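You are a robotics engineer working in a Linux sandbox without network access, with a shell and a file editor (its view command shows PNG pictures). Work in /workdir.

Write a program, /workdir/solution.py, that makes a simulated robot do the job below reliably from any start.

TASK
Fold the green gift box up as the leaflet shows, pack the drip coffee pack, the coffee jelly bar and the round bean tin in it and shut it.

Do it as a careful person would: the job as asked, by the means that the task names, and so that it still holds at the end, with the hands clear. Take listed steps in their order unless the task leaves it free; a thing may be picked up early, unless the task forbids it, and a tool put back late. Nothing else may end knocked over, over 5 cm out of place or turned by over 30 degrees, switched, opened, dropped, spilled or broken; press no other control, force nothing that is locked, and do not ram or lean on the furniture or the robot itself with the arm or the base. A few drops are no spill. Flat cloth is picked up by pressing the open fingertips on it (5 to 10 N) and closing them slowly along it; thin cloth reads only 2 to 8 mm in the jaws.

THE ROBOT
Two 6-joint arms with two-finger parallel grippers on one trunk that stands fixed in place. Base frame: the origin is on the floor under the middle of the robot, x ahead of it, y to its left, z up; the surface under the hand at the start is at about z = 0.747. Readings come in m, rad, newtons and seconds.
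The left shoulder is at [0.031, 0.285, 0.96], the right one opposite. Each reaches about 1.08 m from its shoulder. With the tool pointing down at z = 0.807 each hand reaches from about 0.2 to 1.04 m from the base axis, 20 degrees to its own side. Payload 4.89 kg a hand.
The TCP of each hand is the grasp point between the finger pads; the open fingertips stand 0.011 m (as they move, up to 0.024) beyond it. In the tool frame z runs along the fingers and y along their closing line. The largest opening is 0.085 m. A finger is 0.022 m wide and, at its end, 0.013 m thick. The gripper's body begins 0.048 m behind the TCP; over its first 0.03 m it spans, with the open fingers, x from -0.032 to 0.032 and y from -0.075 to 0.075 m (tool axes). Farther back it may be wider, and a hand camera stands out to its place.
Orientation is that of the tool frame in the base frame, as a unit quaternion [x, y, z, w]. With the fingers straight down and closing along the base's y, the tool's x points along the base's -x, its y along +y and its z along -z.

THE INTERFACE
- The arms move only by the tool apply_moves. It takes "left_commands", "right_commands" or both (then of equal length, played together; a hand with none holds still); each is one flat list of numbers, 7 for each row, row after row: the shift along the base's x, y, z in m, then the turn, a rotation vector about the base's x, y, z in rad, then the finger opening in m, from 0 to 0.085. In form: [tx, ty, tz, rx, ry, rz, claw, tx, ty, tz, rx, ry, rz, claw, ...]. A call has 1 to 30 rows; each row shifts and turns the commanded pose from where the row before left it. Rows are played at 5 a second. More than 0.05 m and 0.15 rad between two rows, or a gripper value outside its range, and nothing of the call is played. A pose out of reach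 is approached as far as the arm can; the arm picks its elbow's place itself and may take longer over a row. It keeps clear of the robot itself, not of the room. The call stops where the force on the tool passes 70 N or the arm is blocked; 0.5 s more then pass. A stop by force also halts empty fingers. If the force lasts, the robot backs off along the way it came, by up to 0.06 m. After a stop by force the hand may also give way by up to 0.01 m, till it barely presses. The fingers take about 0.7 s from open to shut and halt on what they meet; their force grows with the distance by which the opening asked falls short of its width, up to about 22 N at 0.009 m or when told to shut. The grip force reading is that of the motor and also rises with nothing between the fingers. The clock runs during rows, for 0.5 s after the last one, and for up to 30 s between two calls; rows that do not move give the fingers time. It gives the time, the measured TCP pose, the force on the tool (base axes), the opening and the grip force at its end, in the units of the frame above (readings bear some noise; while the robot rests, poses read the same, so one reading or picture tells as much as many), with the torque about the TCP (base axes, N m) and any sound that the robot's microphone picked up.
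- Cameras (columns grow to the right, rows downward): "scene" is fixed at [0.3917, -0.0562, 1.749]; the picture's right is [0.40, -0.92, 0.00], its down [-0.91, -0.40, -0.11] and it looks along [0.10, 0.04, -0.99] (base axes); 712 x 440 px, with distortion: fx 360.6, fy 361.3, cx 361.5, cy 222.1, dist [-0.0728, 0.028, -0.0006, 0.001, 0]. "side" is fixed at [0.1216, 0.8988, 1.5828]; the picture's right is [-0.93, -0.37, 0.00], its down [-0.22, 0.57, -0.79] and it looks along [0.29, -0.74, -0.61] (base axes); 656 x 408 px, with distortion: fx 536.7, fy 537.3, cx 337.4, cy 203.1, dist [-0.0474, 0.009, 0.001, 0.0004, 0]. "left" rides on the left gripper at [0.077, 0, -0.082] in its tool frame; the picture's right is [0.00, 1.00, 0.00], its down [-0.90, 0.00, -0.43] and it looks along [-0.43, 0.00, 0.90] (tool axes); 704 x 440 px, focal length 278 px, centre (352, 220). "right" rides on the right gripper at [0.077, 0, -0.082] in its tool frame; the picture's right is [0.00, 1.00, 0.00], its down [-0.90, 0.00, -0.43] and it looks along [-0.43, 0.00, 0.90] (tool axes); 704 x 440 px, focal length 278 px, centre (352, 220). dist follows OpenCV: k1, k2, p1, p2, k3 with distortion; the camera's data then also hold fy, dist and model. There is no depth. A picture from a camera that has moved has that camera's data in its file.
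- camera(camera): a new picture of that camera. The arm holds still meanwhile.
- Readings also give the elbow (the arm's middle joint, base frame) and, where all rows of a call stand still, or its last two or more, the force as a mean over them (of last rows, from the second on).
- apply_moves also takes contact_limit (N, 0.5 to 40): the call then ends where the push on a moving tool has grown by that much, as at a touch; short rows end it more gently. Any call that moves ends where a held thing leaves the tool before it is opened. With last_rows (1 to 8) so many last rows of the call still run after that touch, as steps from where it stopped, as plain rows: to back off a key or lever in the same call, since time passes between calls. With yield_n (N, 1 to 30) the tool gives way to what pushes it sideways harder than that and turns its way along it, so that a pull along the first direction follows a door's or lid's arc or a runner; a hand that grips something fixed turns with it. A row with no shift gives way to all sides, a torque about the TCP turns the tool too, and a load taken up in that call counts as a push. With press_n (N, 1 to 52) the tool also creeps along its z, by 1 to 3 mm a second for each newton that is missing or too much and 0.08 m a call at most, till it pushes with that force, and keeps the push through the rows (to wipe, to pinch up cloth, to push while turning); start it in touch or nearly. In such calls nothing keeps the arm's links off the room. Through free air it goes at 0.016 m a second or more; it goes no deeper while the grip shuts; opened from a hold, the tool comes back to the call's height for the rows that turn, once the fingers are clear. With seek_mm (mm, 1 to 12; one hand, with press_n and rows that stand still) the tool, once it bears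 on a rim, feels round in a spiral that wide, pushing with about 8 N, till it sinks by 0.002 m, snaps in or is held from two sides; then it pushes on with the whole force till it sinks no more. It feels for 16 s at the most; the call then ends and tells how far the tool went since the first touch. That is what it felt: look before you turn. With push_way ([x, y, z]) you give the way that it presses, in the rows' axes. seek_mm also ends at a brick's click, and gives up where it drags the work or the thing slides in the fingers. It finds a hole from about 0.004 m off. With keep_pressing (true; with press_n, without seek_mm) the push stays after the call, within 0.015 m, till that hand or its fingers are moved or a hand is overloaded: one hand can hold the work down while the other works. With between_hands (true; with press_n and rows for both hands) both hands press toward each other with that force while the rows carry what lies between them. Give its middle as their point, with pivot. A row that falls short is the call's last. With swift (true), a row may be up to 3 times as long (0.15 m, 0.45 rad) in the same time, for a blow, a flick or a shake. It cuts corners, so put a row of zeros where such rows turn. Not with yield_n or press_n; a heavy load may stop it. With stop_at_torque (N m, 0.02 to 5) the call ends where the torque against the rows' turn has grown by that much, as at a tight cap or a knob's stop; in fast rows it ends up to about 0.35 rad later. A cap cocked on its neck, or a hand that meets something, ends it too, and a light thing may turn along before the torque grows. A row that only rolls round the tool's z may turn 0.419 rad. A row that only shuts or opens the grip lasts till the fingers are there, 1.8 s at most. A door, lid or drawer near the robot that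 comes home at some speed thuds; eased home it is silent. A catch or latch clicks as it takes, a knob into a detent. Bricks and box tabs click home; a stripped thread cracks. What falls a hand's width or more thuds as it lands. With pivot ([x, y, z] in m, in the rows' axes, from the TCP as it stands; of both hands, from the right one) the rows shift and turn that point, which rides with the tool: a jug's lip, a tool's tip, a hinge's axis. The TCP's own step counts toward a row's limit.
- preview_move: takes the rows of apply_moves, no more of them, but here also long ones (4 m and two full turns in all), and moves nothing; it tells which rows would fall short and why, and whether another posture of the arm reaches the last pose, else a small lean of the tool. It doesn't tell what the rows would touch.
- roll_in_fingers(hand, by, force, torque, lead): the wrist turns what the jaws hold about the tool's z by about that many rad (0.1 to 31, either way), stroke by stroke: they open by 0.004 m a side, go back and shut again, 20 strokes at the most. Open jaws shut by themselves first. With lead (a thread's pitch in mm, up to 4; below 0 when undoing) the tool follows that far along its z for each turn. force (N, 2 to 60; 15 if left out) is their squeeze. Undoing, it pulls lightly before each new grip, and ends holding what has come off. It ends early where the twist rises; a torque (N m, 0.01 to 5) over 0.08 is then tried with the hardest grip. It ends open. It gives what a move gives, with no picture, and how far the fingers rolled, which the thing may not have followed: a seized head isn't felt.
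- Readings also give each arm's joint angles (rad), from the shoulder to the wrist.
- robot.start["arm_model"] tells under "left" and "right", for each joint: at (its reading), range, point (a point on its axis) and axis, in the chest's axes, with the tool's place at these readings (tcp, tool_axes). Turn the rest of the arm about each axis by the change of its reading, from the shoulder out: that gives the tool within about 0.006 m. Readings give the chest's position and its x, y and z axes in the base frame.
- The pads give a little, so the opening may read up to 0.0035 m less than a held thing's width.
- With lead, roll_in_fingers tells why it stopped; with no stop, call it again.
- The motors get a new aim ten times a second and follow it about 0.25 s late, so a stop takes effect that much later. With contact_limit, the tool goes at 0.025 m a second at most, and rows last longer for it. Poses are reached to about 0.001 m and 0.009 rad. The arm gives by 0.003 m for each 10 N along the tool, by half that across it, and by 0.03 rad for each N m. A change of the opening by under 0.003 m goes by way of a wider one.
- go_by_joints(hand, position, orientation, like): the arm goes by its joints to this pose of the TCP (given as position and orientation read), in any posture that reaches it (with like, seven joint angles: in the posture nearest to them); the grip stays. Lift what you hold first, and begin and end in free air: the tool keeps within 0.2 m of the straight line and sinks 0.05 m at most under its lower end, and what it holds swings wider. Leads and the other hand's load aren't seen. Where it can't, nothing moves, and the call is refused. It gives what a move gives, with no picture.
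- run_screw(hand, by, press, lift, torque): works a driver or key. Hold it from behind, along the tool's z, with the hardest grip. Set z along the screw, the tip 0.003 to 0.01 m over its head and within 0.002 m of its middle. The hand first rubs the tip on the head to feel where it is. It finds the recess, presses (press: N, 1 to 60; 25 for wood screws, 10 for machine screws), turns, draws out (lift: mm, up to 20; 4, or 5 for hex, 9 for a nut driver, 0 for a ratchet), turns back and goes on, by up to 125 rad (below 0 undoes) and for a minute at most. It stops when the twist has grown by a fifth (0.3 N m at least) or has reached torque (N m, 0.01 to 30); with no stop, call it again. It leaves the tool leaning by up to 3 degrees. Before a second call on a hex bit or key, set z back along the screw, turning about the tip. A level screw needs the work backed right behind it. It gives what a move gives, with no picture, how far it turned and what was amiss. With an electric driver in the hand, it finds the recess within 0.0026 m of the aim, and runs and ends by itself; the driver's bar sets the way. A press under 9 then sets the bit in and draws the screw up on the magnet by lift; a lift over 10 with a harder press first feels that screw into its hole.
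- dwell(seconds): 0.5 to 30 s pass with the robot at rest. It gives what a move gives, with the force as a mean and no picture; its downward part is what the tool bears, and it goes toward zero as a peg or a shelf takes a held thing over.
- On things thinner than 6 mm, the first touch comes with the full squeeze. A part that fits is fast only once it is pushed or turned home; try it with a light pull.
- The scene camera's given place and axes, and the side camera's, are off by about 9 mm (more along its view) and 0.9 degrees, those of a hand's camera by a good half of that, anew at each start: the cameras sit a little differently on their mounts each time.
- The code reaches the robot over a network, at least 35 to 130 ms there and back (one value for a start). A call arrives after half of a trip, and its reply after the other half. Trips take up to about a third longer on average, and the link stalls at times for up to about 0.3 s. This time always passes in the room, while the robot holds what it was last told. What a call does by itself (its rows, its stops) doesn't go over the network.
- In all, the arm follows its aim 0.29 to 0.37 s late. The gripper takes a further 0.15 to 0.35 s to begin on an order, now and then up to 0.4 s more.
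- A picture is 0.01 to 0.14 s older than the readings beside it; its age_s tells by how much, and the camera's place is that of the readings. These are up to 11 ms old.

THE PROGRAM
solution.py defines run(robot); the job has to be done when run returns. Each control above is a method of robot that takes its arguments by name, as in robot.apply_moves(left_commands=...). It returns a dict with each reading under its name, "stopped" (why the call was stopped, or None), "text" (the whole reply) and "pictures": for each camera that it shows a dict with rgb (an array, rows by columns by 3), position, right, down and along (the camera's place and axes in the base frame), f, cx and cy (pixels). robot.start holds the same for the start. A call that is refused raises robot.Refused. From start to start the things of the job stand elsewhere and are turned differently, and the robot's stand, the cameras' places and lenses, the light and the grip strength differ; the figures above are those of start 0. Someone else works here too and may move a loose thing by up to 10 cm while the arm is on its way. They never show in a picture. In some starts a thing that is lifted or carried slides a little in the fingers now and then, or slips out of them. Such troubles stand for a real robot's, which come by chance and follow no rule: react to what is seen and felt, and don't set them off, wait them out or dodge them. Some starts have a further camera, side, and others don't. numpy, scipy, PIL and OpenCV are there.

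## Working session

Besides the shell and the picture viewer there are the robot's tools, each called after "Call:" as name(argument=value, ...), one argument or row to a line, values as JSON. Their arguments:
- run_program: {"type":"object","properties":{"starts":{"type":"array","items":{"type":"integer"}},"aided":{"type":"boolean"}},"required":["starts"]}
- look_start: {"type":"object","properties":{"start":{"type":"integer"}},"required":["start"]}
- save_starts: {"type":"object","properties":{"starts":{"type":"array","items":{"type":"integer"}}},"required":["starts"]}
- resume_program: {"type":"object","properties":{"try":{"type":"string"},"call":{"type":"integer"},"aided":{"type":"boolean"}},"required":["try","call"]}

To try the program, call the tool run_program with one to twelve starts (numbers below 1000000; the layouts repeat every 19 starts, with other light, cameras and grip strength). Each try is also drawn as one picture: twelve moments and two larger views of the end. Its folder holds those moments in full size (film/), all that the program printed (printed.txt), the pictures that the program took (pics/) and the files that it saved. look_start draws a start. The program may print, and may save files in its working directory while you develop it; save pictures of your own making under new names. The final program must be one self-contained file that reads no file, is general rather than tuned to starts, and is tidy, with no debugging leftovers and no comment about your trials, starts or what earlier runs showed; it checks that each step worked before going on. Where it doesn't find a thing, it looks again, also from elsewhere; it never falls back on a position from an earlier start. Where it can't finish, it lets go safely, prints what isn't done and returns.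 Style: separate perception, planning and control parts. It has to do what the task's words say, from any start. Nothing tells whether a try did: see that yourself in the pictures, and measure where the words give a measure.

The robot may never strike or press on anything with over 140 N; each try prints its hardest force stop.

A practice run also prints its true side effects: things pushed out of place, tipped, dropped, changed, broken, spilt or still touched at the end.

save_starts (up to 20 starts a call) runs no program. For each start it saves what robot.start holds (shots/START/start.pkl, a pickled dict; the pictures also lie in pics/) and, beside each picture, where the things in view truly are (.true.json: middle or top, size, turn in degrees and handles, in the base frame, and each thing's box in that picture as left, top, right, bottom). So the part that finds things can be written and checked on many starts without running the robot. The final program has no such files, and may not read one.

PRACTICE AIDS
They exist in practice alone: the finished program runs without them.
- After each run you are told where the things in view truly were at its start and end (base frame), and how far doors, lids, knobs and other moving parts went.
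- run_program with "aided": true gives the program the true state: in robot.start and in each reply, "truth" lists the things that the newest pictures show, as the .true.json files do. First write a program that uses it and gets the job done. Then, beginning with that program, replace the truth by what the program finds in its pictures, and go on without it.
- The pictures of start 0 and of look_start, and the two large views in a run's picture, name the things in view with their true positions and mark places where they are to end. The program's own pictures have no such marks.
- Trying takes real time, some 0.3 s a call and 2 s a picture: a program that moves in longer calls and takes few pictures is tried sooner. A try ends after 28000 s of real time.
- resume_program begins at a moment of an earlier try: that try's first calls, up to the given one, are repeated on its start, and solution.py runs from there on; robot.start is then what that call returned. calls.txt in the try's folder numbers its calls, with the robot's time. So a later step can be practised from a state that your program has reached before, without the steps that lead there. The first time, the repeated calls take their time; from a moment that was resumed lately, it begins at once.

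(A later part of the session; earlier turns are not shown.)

View /workdir/dev/m.png

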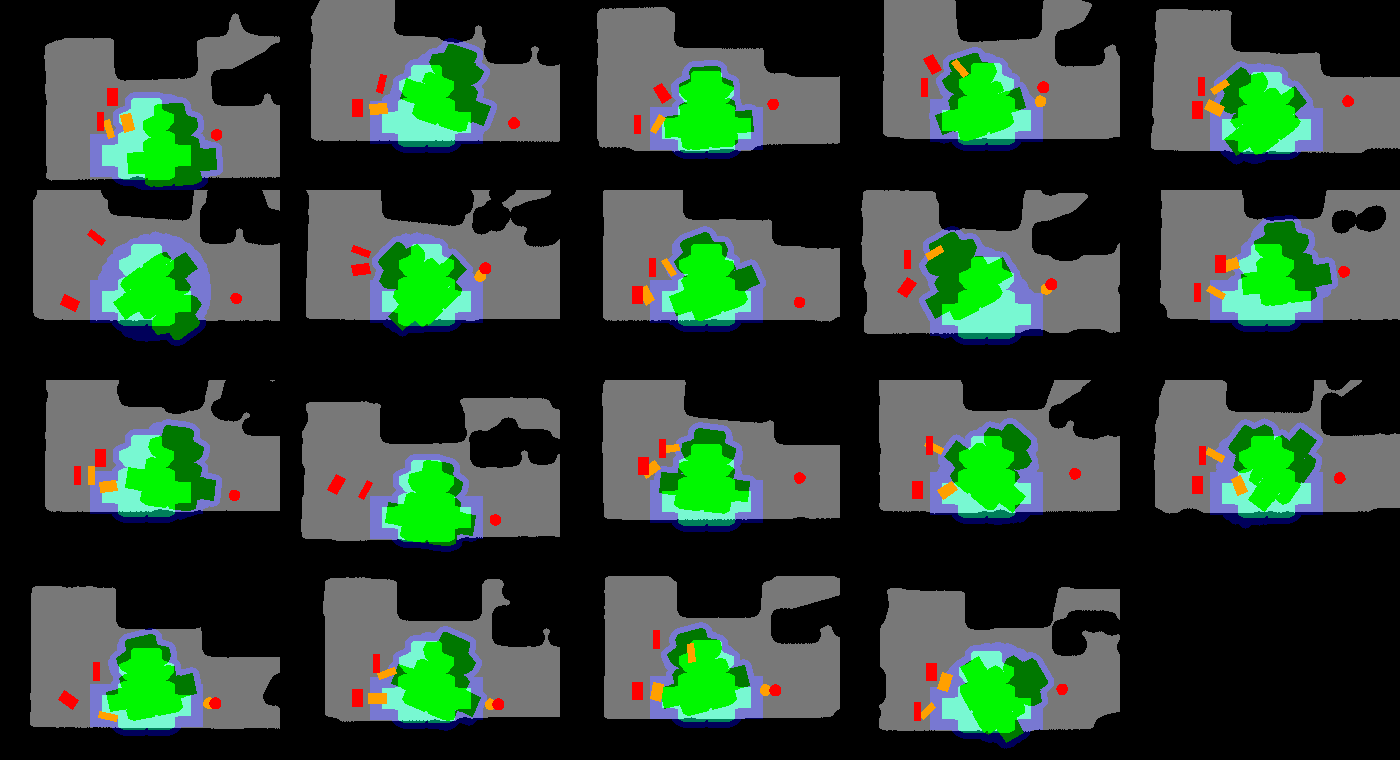

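Call:
run_program(
  starts=[15,5],
  aided=true,
)

```text
start 15: the program ran to its end; ended at 311 s after 323 calls; force stops 0; side effects: none; picture: runs/037_start15/film.png
truly, at the start (base frame, m): green gift box middle [0.583, 0.046, 0.748], turned -78.0 degrees; drip coffee pack middle [0.548, 0.461, 0.758], turned -125.0 degrees; green gift box inside top [0.587, 0.047, 0.749], turned -78.0 degrees; coffee jelly bar middle [0.465, 0.262, 0.757], turned -102.0 degrees; round bean tin middle [0.531, -0.242, 0.758], turned 24.0 degrees; green gift box right front ear middle [0.521, -0.082, 0.748], turned to -0.0 degrees (shut 90.0, open 0.0); green gift box right outer wall middle [0.608, -0.074, 0.748], turned to -0.0 degrees (shut 90.0, open 0.0); green gift box right wall top middle [0.615, -0.108, 0.748], turned to 0.0 degrees (shut 90.0, open 0.0); green gift box right inner wall middle [0.622, -0.141, 0.748], turned to 0.0 degrees (shut 90.0, open 0.0); green gift box front wall middle [0.497, 0.028, 0.748], turned to 0.0 degrees (shut 90.0, open 0.0); green gift box right back ear middle [0.691, -0.047, 0.748], turned to 0.0 degrees (shut 90.0, open 0.0); green gift box back wall middle [0.669, 0.064, 0.748], turned to -0.0 degrees (shut 90.0, open 0.0); green gift box left inner wall middle [0.544, 0.233, 0.748], turned to 0.0 degrees (shut 90.0, open 0.0); green gift box right lid wing middle [0.777, -0.023, 0.748], turned to 0.0 degrees (shut 90.0, open 0.0); green gift box left front ear middle [0.475, 0.14, 0.748], turned to -0.0 degrees (shut 90.0, open 0.0); green gift box left wall top middle [0.551, 0.2, 0.748], turned to 0.0 degrees (shut 90.0, open 0.0)
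truly, at the end (base frame, m): green gift box middle [0.583, 0.046, 0.748], turned -78.0 degrees; drip coffee pack middle [0.548, 0.461, 0.758], turned -125.0 degrees; green gift box inside top [0.587, 0.047, 0.749], turned -78.0 degrees; coffee jelly bar middle [0.465, 0.262, 0.757], turned -102.0 degrees; round bean tin middle [0.528, -0.229, 0.758], turned 27.0 degrees; green gift box left inner wall middle [0.544, 0.233, 0.748], turned to 0.0 degrees (shut 90.0, open 0.0); green gift box right inner wall middle [0.622, -0.141, 0.748], turned to 0.0 degrees (shut 90.0, open 0.0); green gift box left wall top middle [0.551, 0.2, 0.748], turned to 0.0 degrees (shut 90.0, open 0.0); green gift box right wall top middle [0.615, -0.108, 0.748], turned to 0.0 degrees (shut 90.0, open 0.0); green gift box left outer wall middle [0.558, 0.167, 0.748], turned to -0.0 degrees (shut 90.0, open 0.0); green gift box right outer wall middle [0.608, -0.074, 0.748], turned to -0.0 degrees (shut 90.0, open 0.0); green gift box left back ear middle [0.645, 0.175, 0.748], turned to 0.0 degrees (shut 90.0, open 0.0); green gift box right front ear middle [0.521, -0.082, 0.748], turned to -0.0 degrees (shut 90.0, open 0.0); green gift box left front ear middle [0.475, 0.14, 0.748], turned to -0.0 degrees (shut 90.0, open 0.0); green gift box left lid wing middle [0.734, 0.186, 0.748], turned to 0.0 degrees (shut 90.0, open 0.0); green gift box right back ear middle [0.691, -0.047, 0.748], turned to 0.0 degrees (shut 90.0, open 0.0)
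truly, parts that move: green gift box right front ear turns from 90 (shut) to 0 (open) degrees: -0 at the start, -0 to -0 on the way, -0 at the end; green gift box right outer wall turns from 90 (shut) to 0 (open) degrees: -0 at the start, -0 to -0 on the way, -0 at the end; green gift box right wall top turns from 90 (shut) to 0 (open) degrees: 0 at the start, 0 to 0 on the way, 0 at the end; green gift box right inner wall turns from 90 (shut) to 0 (open) degrees: 0 at the start, 0 to 0 on the way, 0 at the end; green gift box front wall turns from 90 (shut) to 0 (open) degrees: 0 at the start, 0 to 0 on the way, 0 at the end; green gift box right back ear turns from 90 (shut) to 0 (open) degrees: 0 at the start, 0 to 0 on the way, 0 at the end; green gift box back wall turns from 90 (shut) to 0 (open) degrees: -0 at the start, -0 to -0 on the way, -0 at the end; green gift box left inner wall turns from 90 (shut) to 0 (open) degrees: 0 at the start, 0 to 0 on the way, 0 at the end
FAILED move the goods out of the way

start 5: the program ran to its end; ended at 91 s after 69 calls; force stops 0; side effects: none; picture: runs/037_start5/film.png
truly, at the start (base frame, m): green gift box middle [0.719, 0.025, 0.748], turned 125.0 degrees; drip coffee pack middle [0.633, 0.453, 0.758], turned 66.0 degrees; green gift box inside top [0.715, 0.022, 0.749], turned 125.0 degrees; coffee jelly bar middle [0.96, 0.32, 0.757], turned -126.0 degrees; round bean tin middle [0.655, -0.379, 0.758], turned 170.0 degrees; green gift box tuck flap middle [0.508, -0.125, 0.748], turned to -0.0 degrees (shut 90.0, open 0.0); green gift box lid middle [0.576, -0.077, 0.748], turned to -0.0 degrees (shut 90.0, open 0.0); green gift box left lid wing middle [0.637, -0.164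, 0.748], turned to 0.0 degrees (shut 90.0, open 0.0); green gift box right inner wall middle [0.608, 0.18, 0.748], turned to 0.0 degrees (shut 90.0, open 0.0); green gift box right wall top middle [0.628, 0.153, 0.748], turned to 0.0 degrees (shut 90.0, open 0.0); green gift box right lid wing middle [0.514, 0.01, 0.748], turned to 0.0 degrees (shut 90.0, open 0.0); green gift box back wall middle [0.647, -0.026, 0.748], turned to -0.0 degrees (shut 90.0, open 0.0); green gift box left back ear middle [0.714, -0.118, 0.748], turned to 0.0 degrees (shut 90.0, open 0.0); green gift box right outer wall middle [0.648, 0.125, 0.748], turned to -0.0 degrees (shut 90.0, open 0.0); green gift box right front ear middle [0.724, 0.167, 0.748], turned to -0.0 degrees (shut 90.0, open 0.0); green gift box right back ear middle [0.583, 0.067, 0.748], turned to 0.0 degrees (shut 90.0, open 0.0)
truly, at the end (base frame, m): green gift box middle [0.707, 0.016, 0.748], turned 126.0 degrees; drip coffee pack middle [0.633, 0.453, 0.758], turned 66.0 degrees; green gift box inside top [0.704, 0.013, 0.749], turned 126.0 degrees; coffee jelly bar middle [0.96, 0.32, 0.757], turned -126.0 degrees; round bean tin middle [0.655, -0.379, 0.758], turned 170.0 degrees; green gift box left lid wing middle [0.629, -0.175, 0.748], turned to 0.2 degrees (shut 90.0, open 0.0); green gift box right front ear middle [0.709, 0.158, 0.748], turned to 0.0 degrees (shut 90.0, open 0.0); green gift box left back ear middle [0.705, -0.127, 0.748], turned to 0.0 degrees (shut 90.0, open 0.0); green gift box right inner wall middle [0.593, 0.169, 0.748], turned to -0.0 degrees (shut 90.0, open 0.0); green gift box left inner wall middle [0.82, -0.138, 0.748], turned to 0.0 degrees (shut 90.0, open 0.0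); green gift box right wall top middle [0.613, 0.142, 0.748], turned to -0.0 degrees (shut 90.0, open 0.0); green gift box left wall top middle [0.8, -0.111, 0.748], turned to -0.0 degrees (shut 90.0, open 0.0); green gift box right outer wall middle [0.634, 0.115, 0.748], turned to 0.0 degrees (shut 90.0, open 0.0); green gift box left outer wall middle [0.78, -0.083, 0.748], turned to 0.0 degrees (shut 90.0, open 0.0); green gift box lid middle [0.566, -0.088, 0.748], turned to -0.0 degrees (shut 90.0, open 0.0); green gift box front wall middle [0.777, 0.068, 0.748], turned to 0.1 degrees (shut 90.0, open 0.0)
truly, parts that move: green gift box tuck flap turns from 90 (shut) to 0 (open) degrees: -0 at the start, -0 to -0 on the way, -0 at the end; green gift box lid turns from 90 (shut) to 0 (open) degrees: -0 at the start, -0.1 to -0 on the way, -0 at the end; green gift box left lid wing turns from 90 (shut) to 0 (open) degrees: 0 at the start, 0 to 0.2 on the way, 0.2 at the end; green gift box right inner wall turns from 90 (shut) to 0 (open) degrees: 0 at the start, 0 to 0 on the way, -0 at the end; green gift box right wall top turns from 90 (shut) to 0 (open) degrees: 0 at the start, 0 to 0 on the way, -0 at the end; green gift box right lid wing turns from 90 (shut) to 0 (open) degrees: 0 at the start, 0 to 0 on the way, 0 at the end; green gift box back wall turns from 90 (shut) to 0 (open) degrees: -0 at the start, -0 to 0.1 on the way, 0 at the end; green gift box left back ear turns from 90 (shut) to 0 (open) degrees: 0 at the start, 0 to 0 on the way, 0 at the end
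FAILED raise the front wall
```

```bash
cd /workdir; head -62 runs/037_start15/log.txt | cut -c1-170; echo; cat runs/037_start5/log.txt | cut -c1-170
```

```text
== 0 find the blank call 0 real 0s
  1 3s survey:1122 L[0,0,0]w85.4 R[0,0,0]w85.3 x=583 y=46 yaw=11 tilt=0 rfe=0 ro=0 rb=0 ri=0 fr=0 rbe=0 ba=0 li=0 rw=0 lfe=0 lb=0 lbe=0 lo=0 lw=0 cof=(548,461,11,-125,0) 
  4 7s survey:1122 L[0,-1,0]w85.4 R[1,0,0]w85.3 
  6 10s survey:1122 L[0,1,0]w85.4 R[1,0,0]w85.3 
  9 15s survey:1122 L[0,-1,0]w85.4 R[0,0,0]w85.3 
  11 18s park:1033<survey:1125 L[-1,0,0]w85.4 R[0,0,-1]w85.3 
CAL (np.float64(0.5837), np.float64(0.0462), np.float64(11.67)) ([0.7, 0.0], np.float64(0.23)) [(2, 'l'), (3, 'r'), (5, 'l'), (7, 'r'), (8, 'l'), (10, 'r'), (12, 's'), (1
== 1 move the goods out of the way call 15 real 18s
GOOD 18 coffee (549,461,54) q0.97 e(1.0,0.0,-0)
GOOD 18 jelly none
GOOD 18 bean (531,-242,0) q0.71 e(0.0,0.0,0)
  19 24s find:1136<clear_table:1185 L[0,0,-1]w85.4 R[1,0,0]w85.3 
GOOD 22 jelly none
  23 27s find:1136<clear_table:1185 L[0,0,0]w85.4 R[0,0,0]w85.3 
GOOD 26 jelly none
  27 29s find:1136<clear_table:1185 L[-1,0,1]w85.4 R[-1,0,0]w85.3 
GOOD 30 jelly (465,259,-102) q0.90 e(0.0,-3.5,0)
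  31 32s pick:1148<clear_table:1192 R[1,0,0]w85.3 
GOOD 32 bean (532,-242,0) q0.68 e(1.0,0.0,0)
  33 34s pick:1148<clear_table:1192 R[0,0,1]w85.3 
GOOD 34 bean (531,-241,0) q0.72 e(0.0,0.5,0)
  35 35s pick:1160<clear_table:1192 R[0,0,0]w75.1 
  36 37s pick:1161<clear_table:1192 R[0,0,0]w75.1 
  37 40s pick:1163<clear_table:1192 R[0,0,0]w54.8 
  38 42s carry:1169<pick:1165 R[1,0,0]w54.8 bea=(530,-242,11,27,0)
  39 43s carry:1169<put_down:1175 R[0,0,0]w54.8 
  40 45s put_down:1176<clear_table:1193 R[0,0,1]w54.8 
  41 47s put_down:1178<clear_table:1193 R[1,0,0]w74.8 
  42 48s put_down:1179<clear_table:1193 R[-1,0,0]w74.8 
  43 49s put_down:1180<clear_table:1193 R[0,0,0]w74.8 
  44 50s park:1033<clear_table:1194 L[0,0,0]w85.4 R[1,1,0]w84.9 
LOOK 47 look:1049<clear_table:1195 ag0.92 d0.2 e(0.8,0.2,0.3) 
GOOD 50 coffee (549,461,54) q0.98 e(1.0,0.0,-0)
GOOD 50 jelly none
GOOD 50 bean (530,-241,0) q0.68 e(0.0,1.0,0)
  51 54s find:1136<clear_table:1185 L[0,-1,0]w85.4 R[0,0,0]w84.9 
GOOD 54 jelly none
  55 56s find:1136<clear_table:1185 L[1,-1,0]w85.4 R[0,1,0]w84.9 
GOOD 58 jelly none
  59 59s find:1136<clear_table:1185 L[0,0,0]w85.4 R[0,0,0]w84.9 
GOOD 62 jelly (466,262,79) q0.88 e(1.0,0.0,1)
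  63 62s pick:1148<clear_table:1192 R[0,0,1]w84.9 
GOOD 64 bean (532,-241,0) q0.68 e(1.5,1.0,0)
  65 63s pick:1148<clear_table:1192 R[0,0,0]w84.9 
GOOD 66 bean (531,-240,0) q0.72 e(0.5,2.0,0)
  67 64s pick:1160<clear_table:1192 R[0,1,0]w74.7 
  68 66s pick:1161<clear_table:1192 R[0,-1,0]w74.7 
  69 68s pick:1163<clear_table:1192 R[0,0,0]w54.8 bea=(530,-239,11,27,0)
  70 70s carry:1169<pick:1165 R[0,0,0]w55.3 
  71 72s carry:1169<put_down:1175 R[0,0,0]w55.3 
  72 73s put_down:1176<clear_table:1193 R[-1,0,1]w55.3 
  73 76s put_down:1178<clear_table:1193 R[0,0,0]w75.3 
  74 77s put_down:1179<clear_table:1193 R[0,0,0]w75.3 
  75 78s put_down:1180<clear_table:1193 R[0,0,0]w75.3 
  76 79s park:1033<clear_table:1194 L[0,-1,-1]w85.4 R[0,0,0]w85.1 
LOOK 79 look:1049<clear_table:1195 ag0.91 d0.2 e(0.6,0.3,0.3) 
GOOD 82 coffee (549,460,54) q0.98 e(1.0,-1.0,-0)
GOOD 82 jelly none
GOOD 82 bean (530,-238,0) q0.65 e(-0.5,1.0,0)
  83 83s find:1136<clear_table:1185 L[0,0,0]w85.4 R[0,1,0]w85.1 
GOOD 86 jelly none
  87 85s find:1136<clear_table:1185 L[0,0,0]w85.4 R[1,0,0]w85.1 

== 0 find the blank call 0 real 0s
  1 4s survey:1122 L[-1,0,0]w85.1 R[0,2,0]w85.1 x=719 y=25 yaw=-145 tilt=0 tu=0 li=0 lw=0 ri=0 rb=0 rw=0 ba=0 lbe=0 ro=0 rfe=0 rbe=0 fr=0 lo=0 cof=(633,453,11,66,0) jel=(
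  4 8s survey:1122 L[1,0,-1]w85.1 R[1,0,0]w85.1 
  6 12s survey:1122 L[0,0,0]w85.1 R[0,0,0]w85.1 lb=0 lfe=0
  9 17s survey:1122 L[0,0,1]w85.1 R[0,0,0]w85.1 
  11 19s park:1033<survey:1125 L[0,0,-1]w85.1 R[0,-1,0]w85.1 
CAL (np.float64(0.7184), np.float64(0.0243), np.float64(-144.51)) ([0.9, 0.3], np.float64(0.32)) [(2, 'l'), (3, 'r'), (5, 'l'), (7, 'r'), (8, 'l'), (10, 'r'), (12, 's'), 
== 1 move the goods out of the way call 15 real 19s
GOOD 18 coffee (634,453,67) q0.95 e(0.5,0.0,1)
GOOD 18 jelly (959,319,54) q0.94 e(-1.0,-1.0,-0)
GOOD 18 bean (656,-377,0) q0.61 e(1.0,2.0,0)
== 2 raise the front wall call 18 real 23s
  19 29s close_in:1059<raise_front:1207 L[-1,0,0]w0.0 R[-1,-1,-1]w0.2 
LOOK 22 look:1049<close_in:1060 ag0.95 d0.3 e(0.7,0.1,0.2) 
  23 30s raise_front:1209 R[0,0,1]w0.2 
  24 31s raise_front:1209 R[0,0,1]w0.2 
  25 33s raise_front:1209 R[-1,0,6]w0.2 
  26 34s raise_front:1211 L[-1,0,-1]w0.0 
  27 36s raise_front:1212 L[4,3,0]w0.0 x=717
  28 38s raise_front:1213 L[0,0,1]w0.0 x=714 y=21
  29 43s raise_front:1214  
  30 44s raise_front:1215 L[0,0,0]w0.0 
LOOK 33 look:1049<raise_front:1217 ag0.95 d0.3 e(-0.5,-0.1,0.0) fr=0/-0
!! Trying again: the front wall's edge did not come up.
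  34 46s withdraw:1076 L[1,0,0]w0.0 
  35 47s withdraw:1076 L[0,0,0]w0.0 
  36 48s withdraw:1077 L[1,0,0]w0.0 
  37 49s withdraw:1076 R[0,0,-1]w0.2 
  38 50s withdraw:1076 R[-1,0,-1]w0.2 
  39 52s withdraw:1077 R[-1,-1,0]w0.2 
  40 56s park:1033<withdraw:1080 L[-1,0,1]w85.3 R[-1,-1,0]w85.1 
LOOK 43 look:1049 ag0.94 d0.2 e(-0.2,-0.0,0.1) fr=-1/-0
  44 62s close_in:1059<raise_front:1207 L[0,1,0]w0.0 R[0,0,0]w0.0 
LOOK 47 look:1049<close_in:1060 ag0.93 d0.3 e(-0.2,-0.1,0.0) 
  48 63s raise_front:1209 R[0,1,0]w0.0 
  49 64s raise_front:1209 R[0,-1,0]w0.0 
  50 66s raise_front:1209 R[-1,0,5]w0.0 
  51 67s raise_front:1211 L[0,-1,0]w0.0 
  52 69s raise_front:1212 L[3,3,0]w0.0 
  53 71s raise_front:1213 L[0,-1,0]w0.0 x=707 y=16
  54 76s raise_front:1214  
  55 77s raise_front:1215 L[0,-1,0]w0.0 
LOOK 58 look:1049<raise_front:1217 ag0.96 d0.3 e(0.2,0.0,-0.0) fr=0/0
!! Trying again: the front wall's edge did not come up.
  59 79s withdraw:1076 L[-1,-1,-1]w0.0 
  60 80s withdraw:1076 L[0,0,0]w0.0 
  61 81s withdraw:1077 L[0,-1,0]w0.0 
  62 82s withdraw:1076 R[1,0,0]w0.0 
  63 83s withdraw:1076 R[0,0,0]w0.0 
  64 85s withdraw:1077 R[-1,0,0]w0.0 
  65 89s park:1033<withdraw:1080 L[-1,0,0]w85.2 R[1,1,0]w85.2 
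LOOK 68 look:1049 ag0.93 d0.2 e(0.5,0.3,0.1) fr=-1/0
!! FAILED raise the front wall it failed at every try
  69 91s park:1033<withdraw:1080 L[1,0,0]w85.2 R[0,-1,0]w85.2 
```

```bash
cd /workdir && wc -l src/*.py && cat src/00_head.py src/10_model.py
```

```text
   98 src/00_head.py
  167 src/10_model.py
  334 src/20_vision.py
  266 src/30_plan.py
  106 src/40_control.py
  511 src/50_job.py
   13 src/60_run.py
 1495 total
"""Fold the green gift box as its leaflet shows, pack the three coffee goods in it and shut it.

The file has six parts: geometry, models of the things, perception, planning, control and the job.
Lengths are in m and angles in degrees. The box's own frame lies on the table under the middle of
its floor: u points to the lid, v to the left and z up.
"""
import itertools
import re
from contextlib import suppress
from dataclasses import dataclass, field, replace
from functools import partial

import cv2
import numpy as np
from scipy.spatial.transform import Rotation

# ======================================================================================
# Geometry
# ======================================================================================

TABLE = 0.747
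TIP = 0.024                     # the shut fingertips stand this far beyond the TCP
U, V, Z = np.eye(3)
HANDS = ("left", "right")
SIDE = {"left": 1, "right": -1}
OTHER = {"left": "right", "right": "left"}


def vec(*parts):
    return np.array(parts, float)


def unit(way):
    return np.asarray(way, float) / np.linalg.norm(way)


def sin(angle):
    return np.sin(np.radians(angle))


def cos(angle):
    return np.cos(np.radians(angle))


def wrap(angle, period=360):
    return (angle + period / 2) % period - period / 2


def turn(axis, angle):
    return Rotation.from_rotvec(unit(axis) * np.radians(angle))


def facing(fingers, camera):
    """The tool's orientation with its fingers along one way and its camera toward another."""
    z = unit(fingers)
    x = unit(camera - z * np.dot(camera, z))
    return Rotation.from_matrix(np.column_stack([x, np.cross(z, x), z]))


DOWN = facing(-Z, -U)


def finger_length(width):
    """How far the fingertips stand beyond the TCP at this opening."""
    return float(np.interp(width, [0.02, 0.04, 0.06, 0.085], [TIP, 0.0225, 0.019, 0.011]))


@dataclass(frozen=True)
class Pose:
    """A hand: the place of its fingertips if they were shut, its orientation and its opening."""
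    tip: np.ndarray
    rot: Rotation
    width: float = 0.0

    @property
    def tcp(self):
        return self.tip - self.rot.apply(TIP * Z)

    @property
    def heading(self):
        """The turn about the vertical, counted from the pose DOWN."""
        x, y, z, w = (self.rot * DOWN.inv()).as_quat()
        return wrap(2 * np.degrees(np.arctan2(z, w)))

    def shifted(self, shift):
        return replace(self, tip=self.tip + shift)

    def opened(self, width):
        return replace(self, width=width)

    def turned(self, rotation, centre):
        return Pose(centre + rotation.apply(self.tip - centre), rotation * self.rot, self.width)

    def toward(self, goal, share):
        swing = Rotation.from_rotvec((goal.rot * self.rot.inv()).as_rotvec() * share)
        return Pose(self.tip + (goal.tip - self.tip) * share, swing * self.rot, goal.width)


# ======================================================================================
# Models of the things
# ======================================================================================

HALF_CARD = 0.00075
FLOOR_U, FLOOR_V = 0.056, 0.0905        # the floor's creases
EAR_V = 0.0885                          # the ears' creases
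FRONT_U = 0.1195                        # the front wall's free edge
LID_U, TUCK_U = 0.12, 0.23              # the creases of the lid and the tuck flap
WING_V = 0.0825                         # the wings' creases
RIM = 0.068                             # the height of the finished side walls


def mirrored(outline, along_u=1, along_v=1):
    return [(u * along_u, v * along_v) for u, v in outline]


def both_sides(outline):
    return outline + mirrored(outline, 1, -1)[::-1]


def strip(start, end, half_start, half_end):
    return [(-half_start, start), (half_start, start), (half_end, end), (-half_end, end)]


def cut_pattern():
    """The blank. Panel name -> (parent, a point on its crease, the crease's axis, its outline)."""
    ear = [(0.058, EAR_V), (0.058, 0.135), (0.061, 0.1385), (0.103, 0.1385), (0.1185, 0.113), (0.1185, EAR_V)]
    wing = [(0.1225, WING_V), (0.125, 0.096), (0.134, 0.110), (0.148, 0.122), (0.166, 0.134), (0.206, 0.134),
            (0.227, WING_V)]
    front = [(-FLOOR_U, EAR_V), (-FRONT_U, EAR_V), (-FRONT_U, 0.011), (-0.111, 0.007)]
    tuck = [(TUCK_U, 0.076), (0.267, 0.076), (0.277, 0.073), (0.284, 0.066), (0.2865, 0.056)]
    panels = {
        "floor": (None, 0 * U, U, both_sides([(-FLOOR_U, FLOOR_V), (FLOOR_U, FLOOR_V)])),
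        "front": ("floor", -FLOOR_U * U, V, both_sides(front)),
        "back": ("floor", FLOOR_U * U, -V, both_sides([(FLOOR_U, EAR_V), (LID_U, EAR_V)])),
        "lid": ("back", LID_U * U, -V, both_sides([(LID_U, WING_V), (TUCK_U, WING_V)])),
        "tuck": ("lid", TUCK_U * U, -V, both_sides(tuck)),
    }
    for side, s in SIDE.items():
        for name, parent, crease, outline in (
                ("front ear", "front", EAR_V, mirrored(ear, -1)),
                ("back ear", "back", EAR_V, ear),
                ("wing", "lid", WING_V, wing),
                ("outer", "floor", FLOOR_V, strip(FLOOR_V, 0.1545, 0.0545, 0.0545)),
                ("bridge", f"{side} outer", 0.1545, strip(0.1545, 0.1595, 0.052, 0.052)),
                ("inner", f"{side} bridge", 0.1595, strip(0.1595, 0.2205, 0.052, 0.0505))):
            panels[f"{side} {name}"] = (parent, s * crease * V, s * U, mirrored(outline, 1, s))
    return {name: (*joint, np.array([(u, v, 0) for u, v in outline])) for name, (*joint, outline) in panels.items()}


PANELS = cut_pattern()
PLACE = ("x", "y", "yaw")


def turn_matrix(axis, angle):
    return cv2.Rodrigues(axis * np.radians(angle))[0]


@dataclass(frozen=True)
class Placed:
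    """A frame that lies on the table."""
    x: float = 0.0
    y: float = 0.0
    yaw: float = 0.0

    @property
    def centre(self):
        return vec(self.x, self.y, TABLE)

    def way(self, *parts):
        return turn_matrix(Z, self.yaw) @ vec(*parts)

    def point(self, *parts):
        return self.centre + self.way(*parts)

    def local(self, points):
        return (points - self.centre) @ turn_matrix(Z, self.yaw)

    def hand(self, point, rot, width=0.0, finger=None):
        """The pose that has the fingertips at a point of this frame: the middle between them, or
        the inner edge of the one that lies on the side `finger`."""
        tip = np.asarray(point, float)
        if finger is not None:
            closing = rot.apply(V)
            tip = tip - closing * np.sign(closing @ finger) * width / 2
        tip = tip + rot.apply(Z) * (TIP - finger_length(width))
        return Pose(self.point(*tip), turn(Z, self.yaw) * rot, width)

    def value(self, name):
        return getattr(self, name)

    def changed(self, values):
        return replace(self, **values)


@dataclass(frozen=True)
class Box(Placed):
    """The box with the angle of each fold; a fold that is not named lies flat."""
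    folds: dict = field(default_factory=dict)

    def value(self, name):
        return getattr(self, name) if name in PLACE else self.folds.get(name, 0.0)

    def changed(self, values):
        place = {name: value for name, value in values.items() if name in PLACE}
        folds = {name: value for name, value in values.items() if name not in PLACE}
        return replace(self, **place, folds={**self.folds, **folds})

    def frames(self):
        """Panel name -> the rotation and shift that take it from the flat blank to its place."""
        frames = {None: (np.eye(3), HALF_CARD * Z)}
        for name, (parent, crease, axis, _) in PANELS.items():
            rot, shift = frames[parent]
            fold = turn_matrix(axis, self.value(name))
            frames[name] = (rot @ fold, rot @ (crease - fold @ crease) + shift)
        return frames

    def faces(self, eye=None):
        """The panels' outlines in the base frame; with `eye`, those of the sides seen from there."""
        frames, yaw, faces = self.frames(), turn_matrix(Z, self.yaw), []
        for name, (*_, outline) in PANELS.items():
            rot, shift = yaw @ frames[name][0], yaw @ frames[name][1] + self.centre
            corners = outline @ rot.T + shift
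            if eye is not None:
                corners = corners + rot[:, 2] * HALF_CARD * np.sign(rot[:, 2] @ (eye - corners[0]))
            faces.append(corners)
        return faces


@dataclass(frozen=True)
class Kind:
    """One of the goods: its size, and the colours that it is known by."""
    name: str
    length: float
    width: float
    height: float
    mark: str
    body: str

    @property
    def is_round(self):
        return self.length == self.width


DRIP = Kind("drip coffee pack", 0.085, 0.052, 0.022, "blue", "pale")
JELLY = Kind("coffee jelly bar", 0.090, 0.032, 0.020, "red", "red")
TIN = Kind("round bean tin", 0.055, 0.055, 0.022, "gold", "dark")
GOODS = (DRIP, JELLY, TIN)


@dataclass(frozen=True)
class Good(Placed):
    """One of the goods, with its length along its own u."""
    kind: Kind = None

    def faces(self, eye=None):
        if self.kind.is_round:
            outline = [(cos(angle), sin(angle), 0) for angle in range(0, 360, 30)]
        else:
            outline = [(1, 1, 0), (-1, 1, 0), (-1, -1, 0), (1, -1, 0)]
        foot = (np.array(outline) * vec(self.kind.length, self.kind.width, 0) / 2) @ turn_matrix(Z, self.yaw).T
        foot = foot + self.centre
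        top = foot + self.kind.height * Z
        return [top] + [np.array([foot[i - 1], foot[i], top[i], top[i - 1]]) for i in range(len(foot))]
```

```bash
cd /workdir && cat src/20_vision.py
```

```text
# ======================================================================================
# Perception
# ======================================================================================

CELL = 0.005
GRID_X, GRID_Y = np.meshgrid(np.arange(0.1, 1.3, CELL), np.arange(-0.8, 0.9, CELL), indexing="ij")
MOUNT_SPREAD = {True: vec(*[0.008] * 3, *[0.004] * 3), False: vec(*[0.014] * 3, *[0.008] * 3)}


def sort_colours(rgb):
    """Colour name -> which pixels have it. Ratios of the channels are used, so shade does no harm."""
    red, green, blue = np.moveaxis(cv2.GaussianBlur(rgb.astype(np.float32), (0, 0), 0.7) + 4, 2, 0)
    greenish, warm = np.log(green / red), np.log(green / blue)
    dark = (np.abs(greenish) < 0.15) & (np.abs(warm) < 0.35) & (green < 100)
    dark = cv2.morphologyEx(dark.astype(np.uint8), cv2.MORPH_CLOSE, np.ones((7, 7))) > 0
    return {
        "card": (greenish > 0.17) & (warm > 0.08) & (green > 24),
        "wood": (greenish < -0.06) & (greenish > -0.55) & (warm > 0.19) & (warm < 0.68) & (red > 45) & ~dark,
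        "red": (greenish < -0.62) & (warm < 0.45) & (red > 45),
        "blue": (greenish > 0.2) & (warm < -0.22) & (blue > 60),
        "gold": (greenish > -0.62) & (greenish < 0) & (warm > 0.68) & (red > 60),
        "pale": (np.abs(greenish) < 0.16) & (np.abs(warm) < 0.19) & (green > 85),
        "dark": dark,
    }


class View:
    """One picture without its lens distortion. `mount` is the camera's error: a turn and a shift."""

    def __init__(self, name, picture, mount):
        self.name, self.mount = name, mount
        self.focus = vec(picture["f"], picture.get("fy", picture["f"]))
        self.middle = vec(picture["cx"], picture["cy"])
        self.eye = np.asarray(picture["position"], float)
        self.axes = np.array([picture["right"], picture["down"], picture["along"]], float)
        rgb = np.ascontiguousarray(picture["rgb"], np.uint8)
        if picture.get("dist") is not None:
            lens = np.column_stack([np.diag([*self.focus, 0])[:, :2], [*self.middle, 1]])
            rgb = cv2.undistort(rgb, lens, np.asarray(picture["dist"], float))
        self.size = rgb.shape[:2]
        self.colours = sort_colours(rgb)
        red, green = rgb[..., 0].astype(np.float32), rgb[..., 1].astype(np.float32)
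        self.greenness = (green - red) / (green + red + 8)

    def project(self, points, mount=None):
        """The pixels of these points; those behind the lens land far outside the picture."""
        mount = self.mount if mount is None else mount
        seen = (points - self.eye) @ (cv2.Rodrigues(mount[:3])[0] @ self.axes).T + mount[3:]
        return seen[..., :2] / np.maximum(seen[..., 2:], 0.005) * self.focus + self.middle

    def is_clear_of(self, thing):
        """Whether all of the thing lies in front of the lens."""
        return ((np.vstack(thing.faces()) - self.eye) @ self.axes[2]).min() > 0.03

    def silhouette(self, thing):
        faces, mask = thing.faces(self.eye), np.zeros(self.size, np.uint8)
        corners = np.round(self.project(np.vstack(faces)) * 16).astype(np.int32)
        for outline in np.split(corners, np.cumsum([len(face) for face in faces])[:-1]):
            cv2.fillPoly(mask, [outline], 1, cv2.LINE_8, 4)
        return mask

    def from_above(self, mask, height=0.0):
        """A mask of this picture laid out on the grid, at a height over the table."""
        pixels = self.project(np.dstack([GRID_X, GRID_Y, np.full_like(GRID_X, TABLE + height)]))
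        return sample(mask.astype(np.float32), pixels)


def sample(image, pixels):
    return cv2.remap(image, np.clip(pixels, -9, 9999).astype(np.float32), None, cv2.INTER_LINEAR)


class Evidence:
    """Scores a thing's silhouette: its own colours count for it, the background's against it."""

    def __init__(self, views, own, background):
        self.views = views
        self.weights = [sum(view.colours[name].astype(np.float32) for name in own)
                        - sum(view.colours[name].astype(np.float32) for name in background) for view in views]

    def score(self, thing):
        total = 0.0
        for view, weight in zip(self.views, self.weights):
            mask = view.silhouette(thing)
            left, top, wide, high = cv2.boundingRect(mask)
            area = np.s_[top:top + high, left:left + wide]
            total += float((weight[area] * mask[area]).sum())
        return total

    def best(self, things):
        return max(things, key=self.score)

    def climb(self, thing, names, steps):
        """Changes the named values, in steps of so many mm or half degrees, while the score rises."""
        score = self.score(thing)
        for step in steps:
            for _ in range(12):
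                before = score
                for name, sign in itertools.product(names, (1, -1)):
                    change = sign * step * (0.001 if name in "xy" else 0.5 if name == "yaw" else 1.0)
                    trial = thing.changed({name: thing.value(name) + change})
                    trial_score = self.score(trial)
                    if trial_score > score:
                        thing, score = trial, trial_score
                if score == before:
                    break
        return thing


def outline_samples():
    """Points round all panels: for each the two corners that it lies between, and its share of the way."""
    samples, first = [], 0
    for *_, outline in PANELS.values():
        for i in range(len(outline)):
            j = (i + 1) % len(outline)
            count = int(np.linalg.norm(outline[j] - outline[i]) / 0.005)
            samples += [(first + i, first + j, (k + 0.5) / count) for k in range(count)]
        first += len(outline)
    start, end, share = np.array(samples).T
    return start.astype(int), end.astype(int), share[:, None]


OUTLINE = outline_samples()


class Contour:
    """Where the card ends and the table begins in one view, sought within `reach` pixels of a box's outline."""

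    def __init__(self, view, box, reach):
        self.view = view
        start, end, share = OUTLINE
        corners = view.project(np.vstack(box.faces(view.eye)))
        pixels = corners[start] * (1 - share) + corners[end] * share
        along = corners[end] - corners[start]
        normals = along[:, ::-1] * vec(1, -1) / (np.linalg.norm(along, axis=1, keepdims=True) + 1e-9)

        def across(image, offsets):
            return sample(image.astype(np.float32), pixels[:, None] + normals[:, None] * offsets[..., None])

        covered = across(view.silhouette(box), vec(-3, 3)) > 0.5
        normals = normals * np.where(covered[:, 1:], -1, 1)
        offsets = np.arange(-reach - 3.0, reach + 4)
        card, wood = (across(view.colours[name], offsets) > 0.5 for name in ("card", "wood"))
        edge = card[:, :-6] & card[:, 1:-5] & wood[:, 5:-1] & wood[:, 6:]
        nearest = offsets[3:-3][np.argmin(np.where(edge, np.abs(offsets[3:-3]), 99), axis=1)]
        for _ in range(2):
            profile = across(view.greenness, nearest[:, None] + np.linspace(-2.5, 2.5, 11))
            inside = (profile - profile[:, -1:]) / np.maximum(profile[:, :1] - profile[:, -1:], 0.05)
            nearest = nearest + (np.clip(inside, 0, 1).sum(axis=1) - 0.5) * 0.5 - 2.5
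        outer = covered[:, 0] != covered[:, 1]
        self.used = outer & edge.any(axis=1)
        self.expected = int((outer & (card | wood)[:, [reach, reach + 6]].all(axis=1)).sum())
        self.normals = normals[self.used]
        self.pixels = (pixels + normals * nearest[:, None])[self.used]

    def misfit(self, box, mount):
        start, end, share = (part[self.used] for part in OUTLINE)
        corners = np.vstack(box.faces(self.view.eye))
        pixels = self.view.project(corners[start] * (1 - share) + corners[end] * share, mount)
        return ((pixels - self.pixels) * self.normals).sum(axis=1)


def fit_outline(views, box, spreads, reaches, mounts=None):
    """Fits a box's outline to the edges of the card in the views, by robust least squares.

    `spreads` tells which of the box's values may change, and how far they are likely to. The cameras'
    `mounts`, if given, are fitted too, in place. Returns the box, the share of its outline that lies on
    an edge, and how uncertain its place is.
    """
    names, cameras = list(spreads), list(mounts or {})
    spread = np.concatenate([list(spreads.values())] + [MOUNT_SPREAD[name in HANDS] for name in cameras])
    prior = np.concatenate([[box.value(name) for name in names], np.zeros(6 * len(cameras))])
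    state = np.concatenate([prior[:len(names)]] + [mounts[name] for name in cameras])

    def unpack(values):
        return box.changed(dict(zip(names, values))), dict(zip(cameras, values[len(names):].reshape(-1, 6)))

    def misfit(values):
        trial, trial_mounts = unpack(values)
        return np.concatenate([contour.misfit(trial, trial_mounts.get(contour.view.name)) for contour in contours])

    for reach in reaches:
        contours = [Contour(view, unpack(state)[0], reach) for view in views]
        error = misfit(state)
        slopes = np.column_stack([(misfit(state + step) - error) * 1e3 for step in np.diag(spread) * 1e-3])
        step = np.zeros(len(state))
        for _ in range(4):
            weighted = slopes.T / (1 + ((error + slopes @ step) / (0.25 * reach)) ** 2)
            normal = weighted @ slopes + np.eye(len(state))
            step = -np.linalg.solve(normal, weighted @ error + (state - prior) / spread)
        state = state + step * spread
        for name, mount in unpack(state)[1].items():
            mounts[name][:] = mount
    agreement = (np.abs(misfit(state)) < 1.5).sum() / max(sum(contour.expected for contour in contours), 40)
    doubt = np.sqrt(np.diag(np.linalg.inv(normal))) * spread
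    return unpack(state)[0], agreement, float(np.linalg.norm(doubt[:3] * vec(1, 1, 0.002)))


def fit_box(views, box, unsure, far=False):
    """The box fitted near its expected state. The `unsure` folds are tried at all their angles; with `far`
    so is a wide area round it. Returns what fit_outline returns."""
    views = [view for view in views if view.is_clear_of(box)]
    evidence, expected = Evidence(views, ("card",), ("wood",)), box
    if far:
        shifts = np.arange(-0.125, 0.13, 0.025)
        box = evidence.best(replace(box, x=box.x + x, y=box.y + y) for x in shifts for y in shifts)
        box = evidence.best(replace(box, yaw=box.yaw + yaw) for yaw in range(-60, 61, 10))
    for steps in ((8, 4), (4, 2)):
        box = evidence.climb(box, PLACE, steps)
        for name in unsure:
            trials = [box.changed({name: angle}) for angle in (expected.value(name), *range(0, 101, 5))]
            box = max(trials, key=lambda trial: evidence.score(trial) - abs(trial.value(name) - expected.value(name)))
    spreads = {"x": 0.01, "y": 0.01, "yaw": 3.0}
    spreads.update({name: 5.0 if name in unsure else 2.0 for name in PANELS if name != "floor"})
    return fit_outline(views, box, spreads, (6, 4, 3, 2))


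def stencil(box, half):
    """The box's shape from above on a small grid, with its origin `half` cells from each border."""
    shape = np.zeros((2 * half + 1, 2 * half + 1), np.float32)
    for face in box.faces():
        cv2.fillPoly(shape, [np.round((face - box.centre)[:, 1::-1] / CELL + half).astype(np.int32)], 1.0)
    return shape


def find_blank(views):
    """The flat blank's rough place, by matching its shape to the card seen from above; or None."""
    card = np.sum([view.from_above(view.colours["card"]) for view in views], axis=0)
    wood = np.sum([view.from_above(view.colours["wood"]) for view in views], axis=0)
    half = int(0.3 / CELL)
    votes = np.pad((card - wood) / np.maximum(card + wood, 1), half)
    best, blank = 0.55, None
    for yaw in range(-180, 180, 4):
        shape = stencil(Box(yaw=yaw), half)
        match = cv2.matchTemplate(votes, shape, cv2.TM_CCORR) / shape.sum()
        cell = np.unravel_index(np.argmax(match), match.shape)
        if match[cell] > best:
            best, blank = match[cell], Box(GRID_X[cell], GRID_Y[cell], yaw)
    return blank


def disc(radius):
    cells = 2 * int(round(radius / CELL)) + 1
    return cv2.getStructuringElement(cv2.MORPH_ELLIPSE, (cells, cells))


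def local_share(layer, radius):
    return cv2.filter2D(layer, -1, disc(radius) / disc(radius).sum())


def fit_good(views, guess):
    """The good fitted near a guess, and how well its colours and its outline match there (0 to 1)."""
    kind = guess.kind
    evidence = Evidence(views, {kind.mark, kind.body}, ("wood", "card"))
    names = PLACE[:2] if kind.is_round else PLACE
    good = evidence.climb(guess, PLACE[:2], (8,))
    if not kind.is_round:
        good = evidence.best(replace(good, yaw=yaw) for yaw in range(-90, 90, 15))
    good = evidence.climb(good, names, (8, 4, 2, 1, 0.5))
    quality = 0.0
    for view in views:
        mask = view.silhouette(good)
        ring = cv2.dilate(mask, np.ones((11, 11))) > cv2.dilate(mask, np.ones((5, 5)))
        if mask.sum() > 80:
            inside, table = mask > 0, view.colours["wood"] | view.colours["card"]
            marked = min(1.0, view.colours[kind.mark][inside].mean() / 0.06)
            coloured = min(1.0, (view.colours[kind.mark] | view.colours[kind.body])[inside].mean() / 0.5)
            quality = max(quality, marked * coloured * (1 - table[inside].mean()) ** 2 * table[ring].mean())
    return good, quality


def find_good(views, kind, region):
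    """The good of this kind within a region of the grid, or None."""
    likely = np.zeros_like(GRID_X, np.float32)
    for view in views:
        mark, body, table = (view.from_above(mask, kind.height) for mask in (
            view.colours[kind.mark], view.colours[kind.mark] | view.colours[kind.body],
            view.colours["wood"] | view.colours["card"]))
        likely += np.minimum(local_share(mark, 0.035), 0.05) * local_share(body, 0.02) * local_share(table, 0.08)
    likely, found = likely * region, []
    while len(found) < 3 and likely.max() > 0.003:
        cell = np.unravel_index(np.argmax(likely), likely.shape)
        found.append(fit_good(views, Good(GRID_X[cell], GRID_Y[cell], 0.0, kind)))
        likely[np.hypot(GRID_X - GRID_X[cell], GRID_Y - GRID_Y[cell]) < 0.07] = 0
    good, quality = max(found, key=lambda pair: pair[1], default=(None, 0.0))
    return good if quality > 0.35 else None


def find_table(views, blank):
    """The cells of the grid that are table top, bare or with small things on it, round the blank."""
    bare = np.any([view.from_above(view.colours["wood"]) > 0.5 for view in views], axis=0).astype(np.uint8)
    bare = cv2.morphologyEx(bare, cv2.MORPH_OPEN, disc(0.015))
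    near = np.hypot(GRID_X - blank.x, GRID_Y - blank.y) < 0.3
    front = np.percentile([GRID_X[:, 0][row > 0].min() for row in (bare * near).T if row.any()], 15)
    covered = footprint(blank, 0.01) & (GRID_X >= front)
    top = cv2.morphologyEx(bare | covered, cv2.MORPH_CLOSE, disc(0.045))
    _, labels = cv2.connectedComponents(top)
    return labels == np.bincount(labels[covered]).argmax()


def footprint(thing, margin):
    """The cells of the grid under a thing or within a margin of it."""
    mask = np.zeros(GRID_X.shape, np.uint8)
    for face in thing.faces():
        cells = (face[:, 1::-1] - vec(GRID_Y[0, 0], GRID_X[0, 0])) / CELL
        cv2.fillPoly(mask, [np.round(cells).astype(np.int32)], 1)
    return cv2.dilate(mask, disc(margin)) > 0


class Eyes:
    """The cameras, and what has been learnt of how they sit on their mounts."""

    def __init__(self, robot):
        self.robot = robot
        self.mounts = {name: np.zeros(6) for name in robot.start["pictures"]}

    def first_views(self):
        return [View(name, picture, self.mounts[name]) for name, picture in self.robot.start["pictures"].items()]

    def views(self, *cameras):
        return [View(name, self.robot.camera(camera=name)["pictures"][name], self.mounts[name])
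                for name in cameras or ("scene", *HANDS)]

    def calibrate(self, views):
        """Fits the mounts and the flat blank together. Returns the blank, or None if they do not agree."""
        blank = find_blank(views)
        if blank is None:
            return None
        for mount in self.mounts.values():
            mount[:] = 0
        spreads = {"x": 0.03, "y": 0.03, "yaw": 5.0}
        blank, agreement, _ = fit_outline(views, blank, spreads, (14, 10, 8, 5, 3, 2, 2), self.mounts)
        return blank if agreement > 0.85 else None
```

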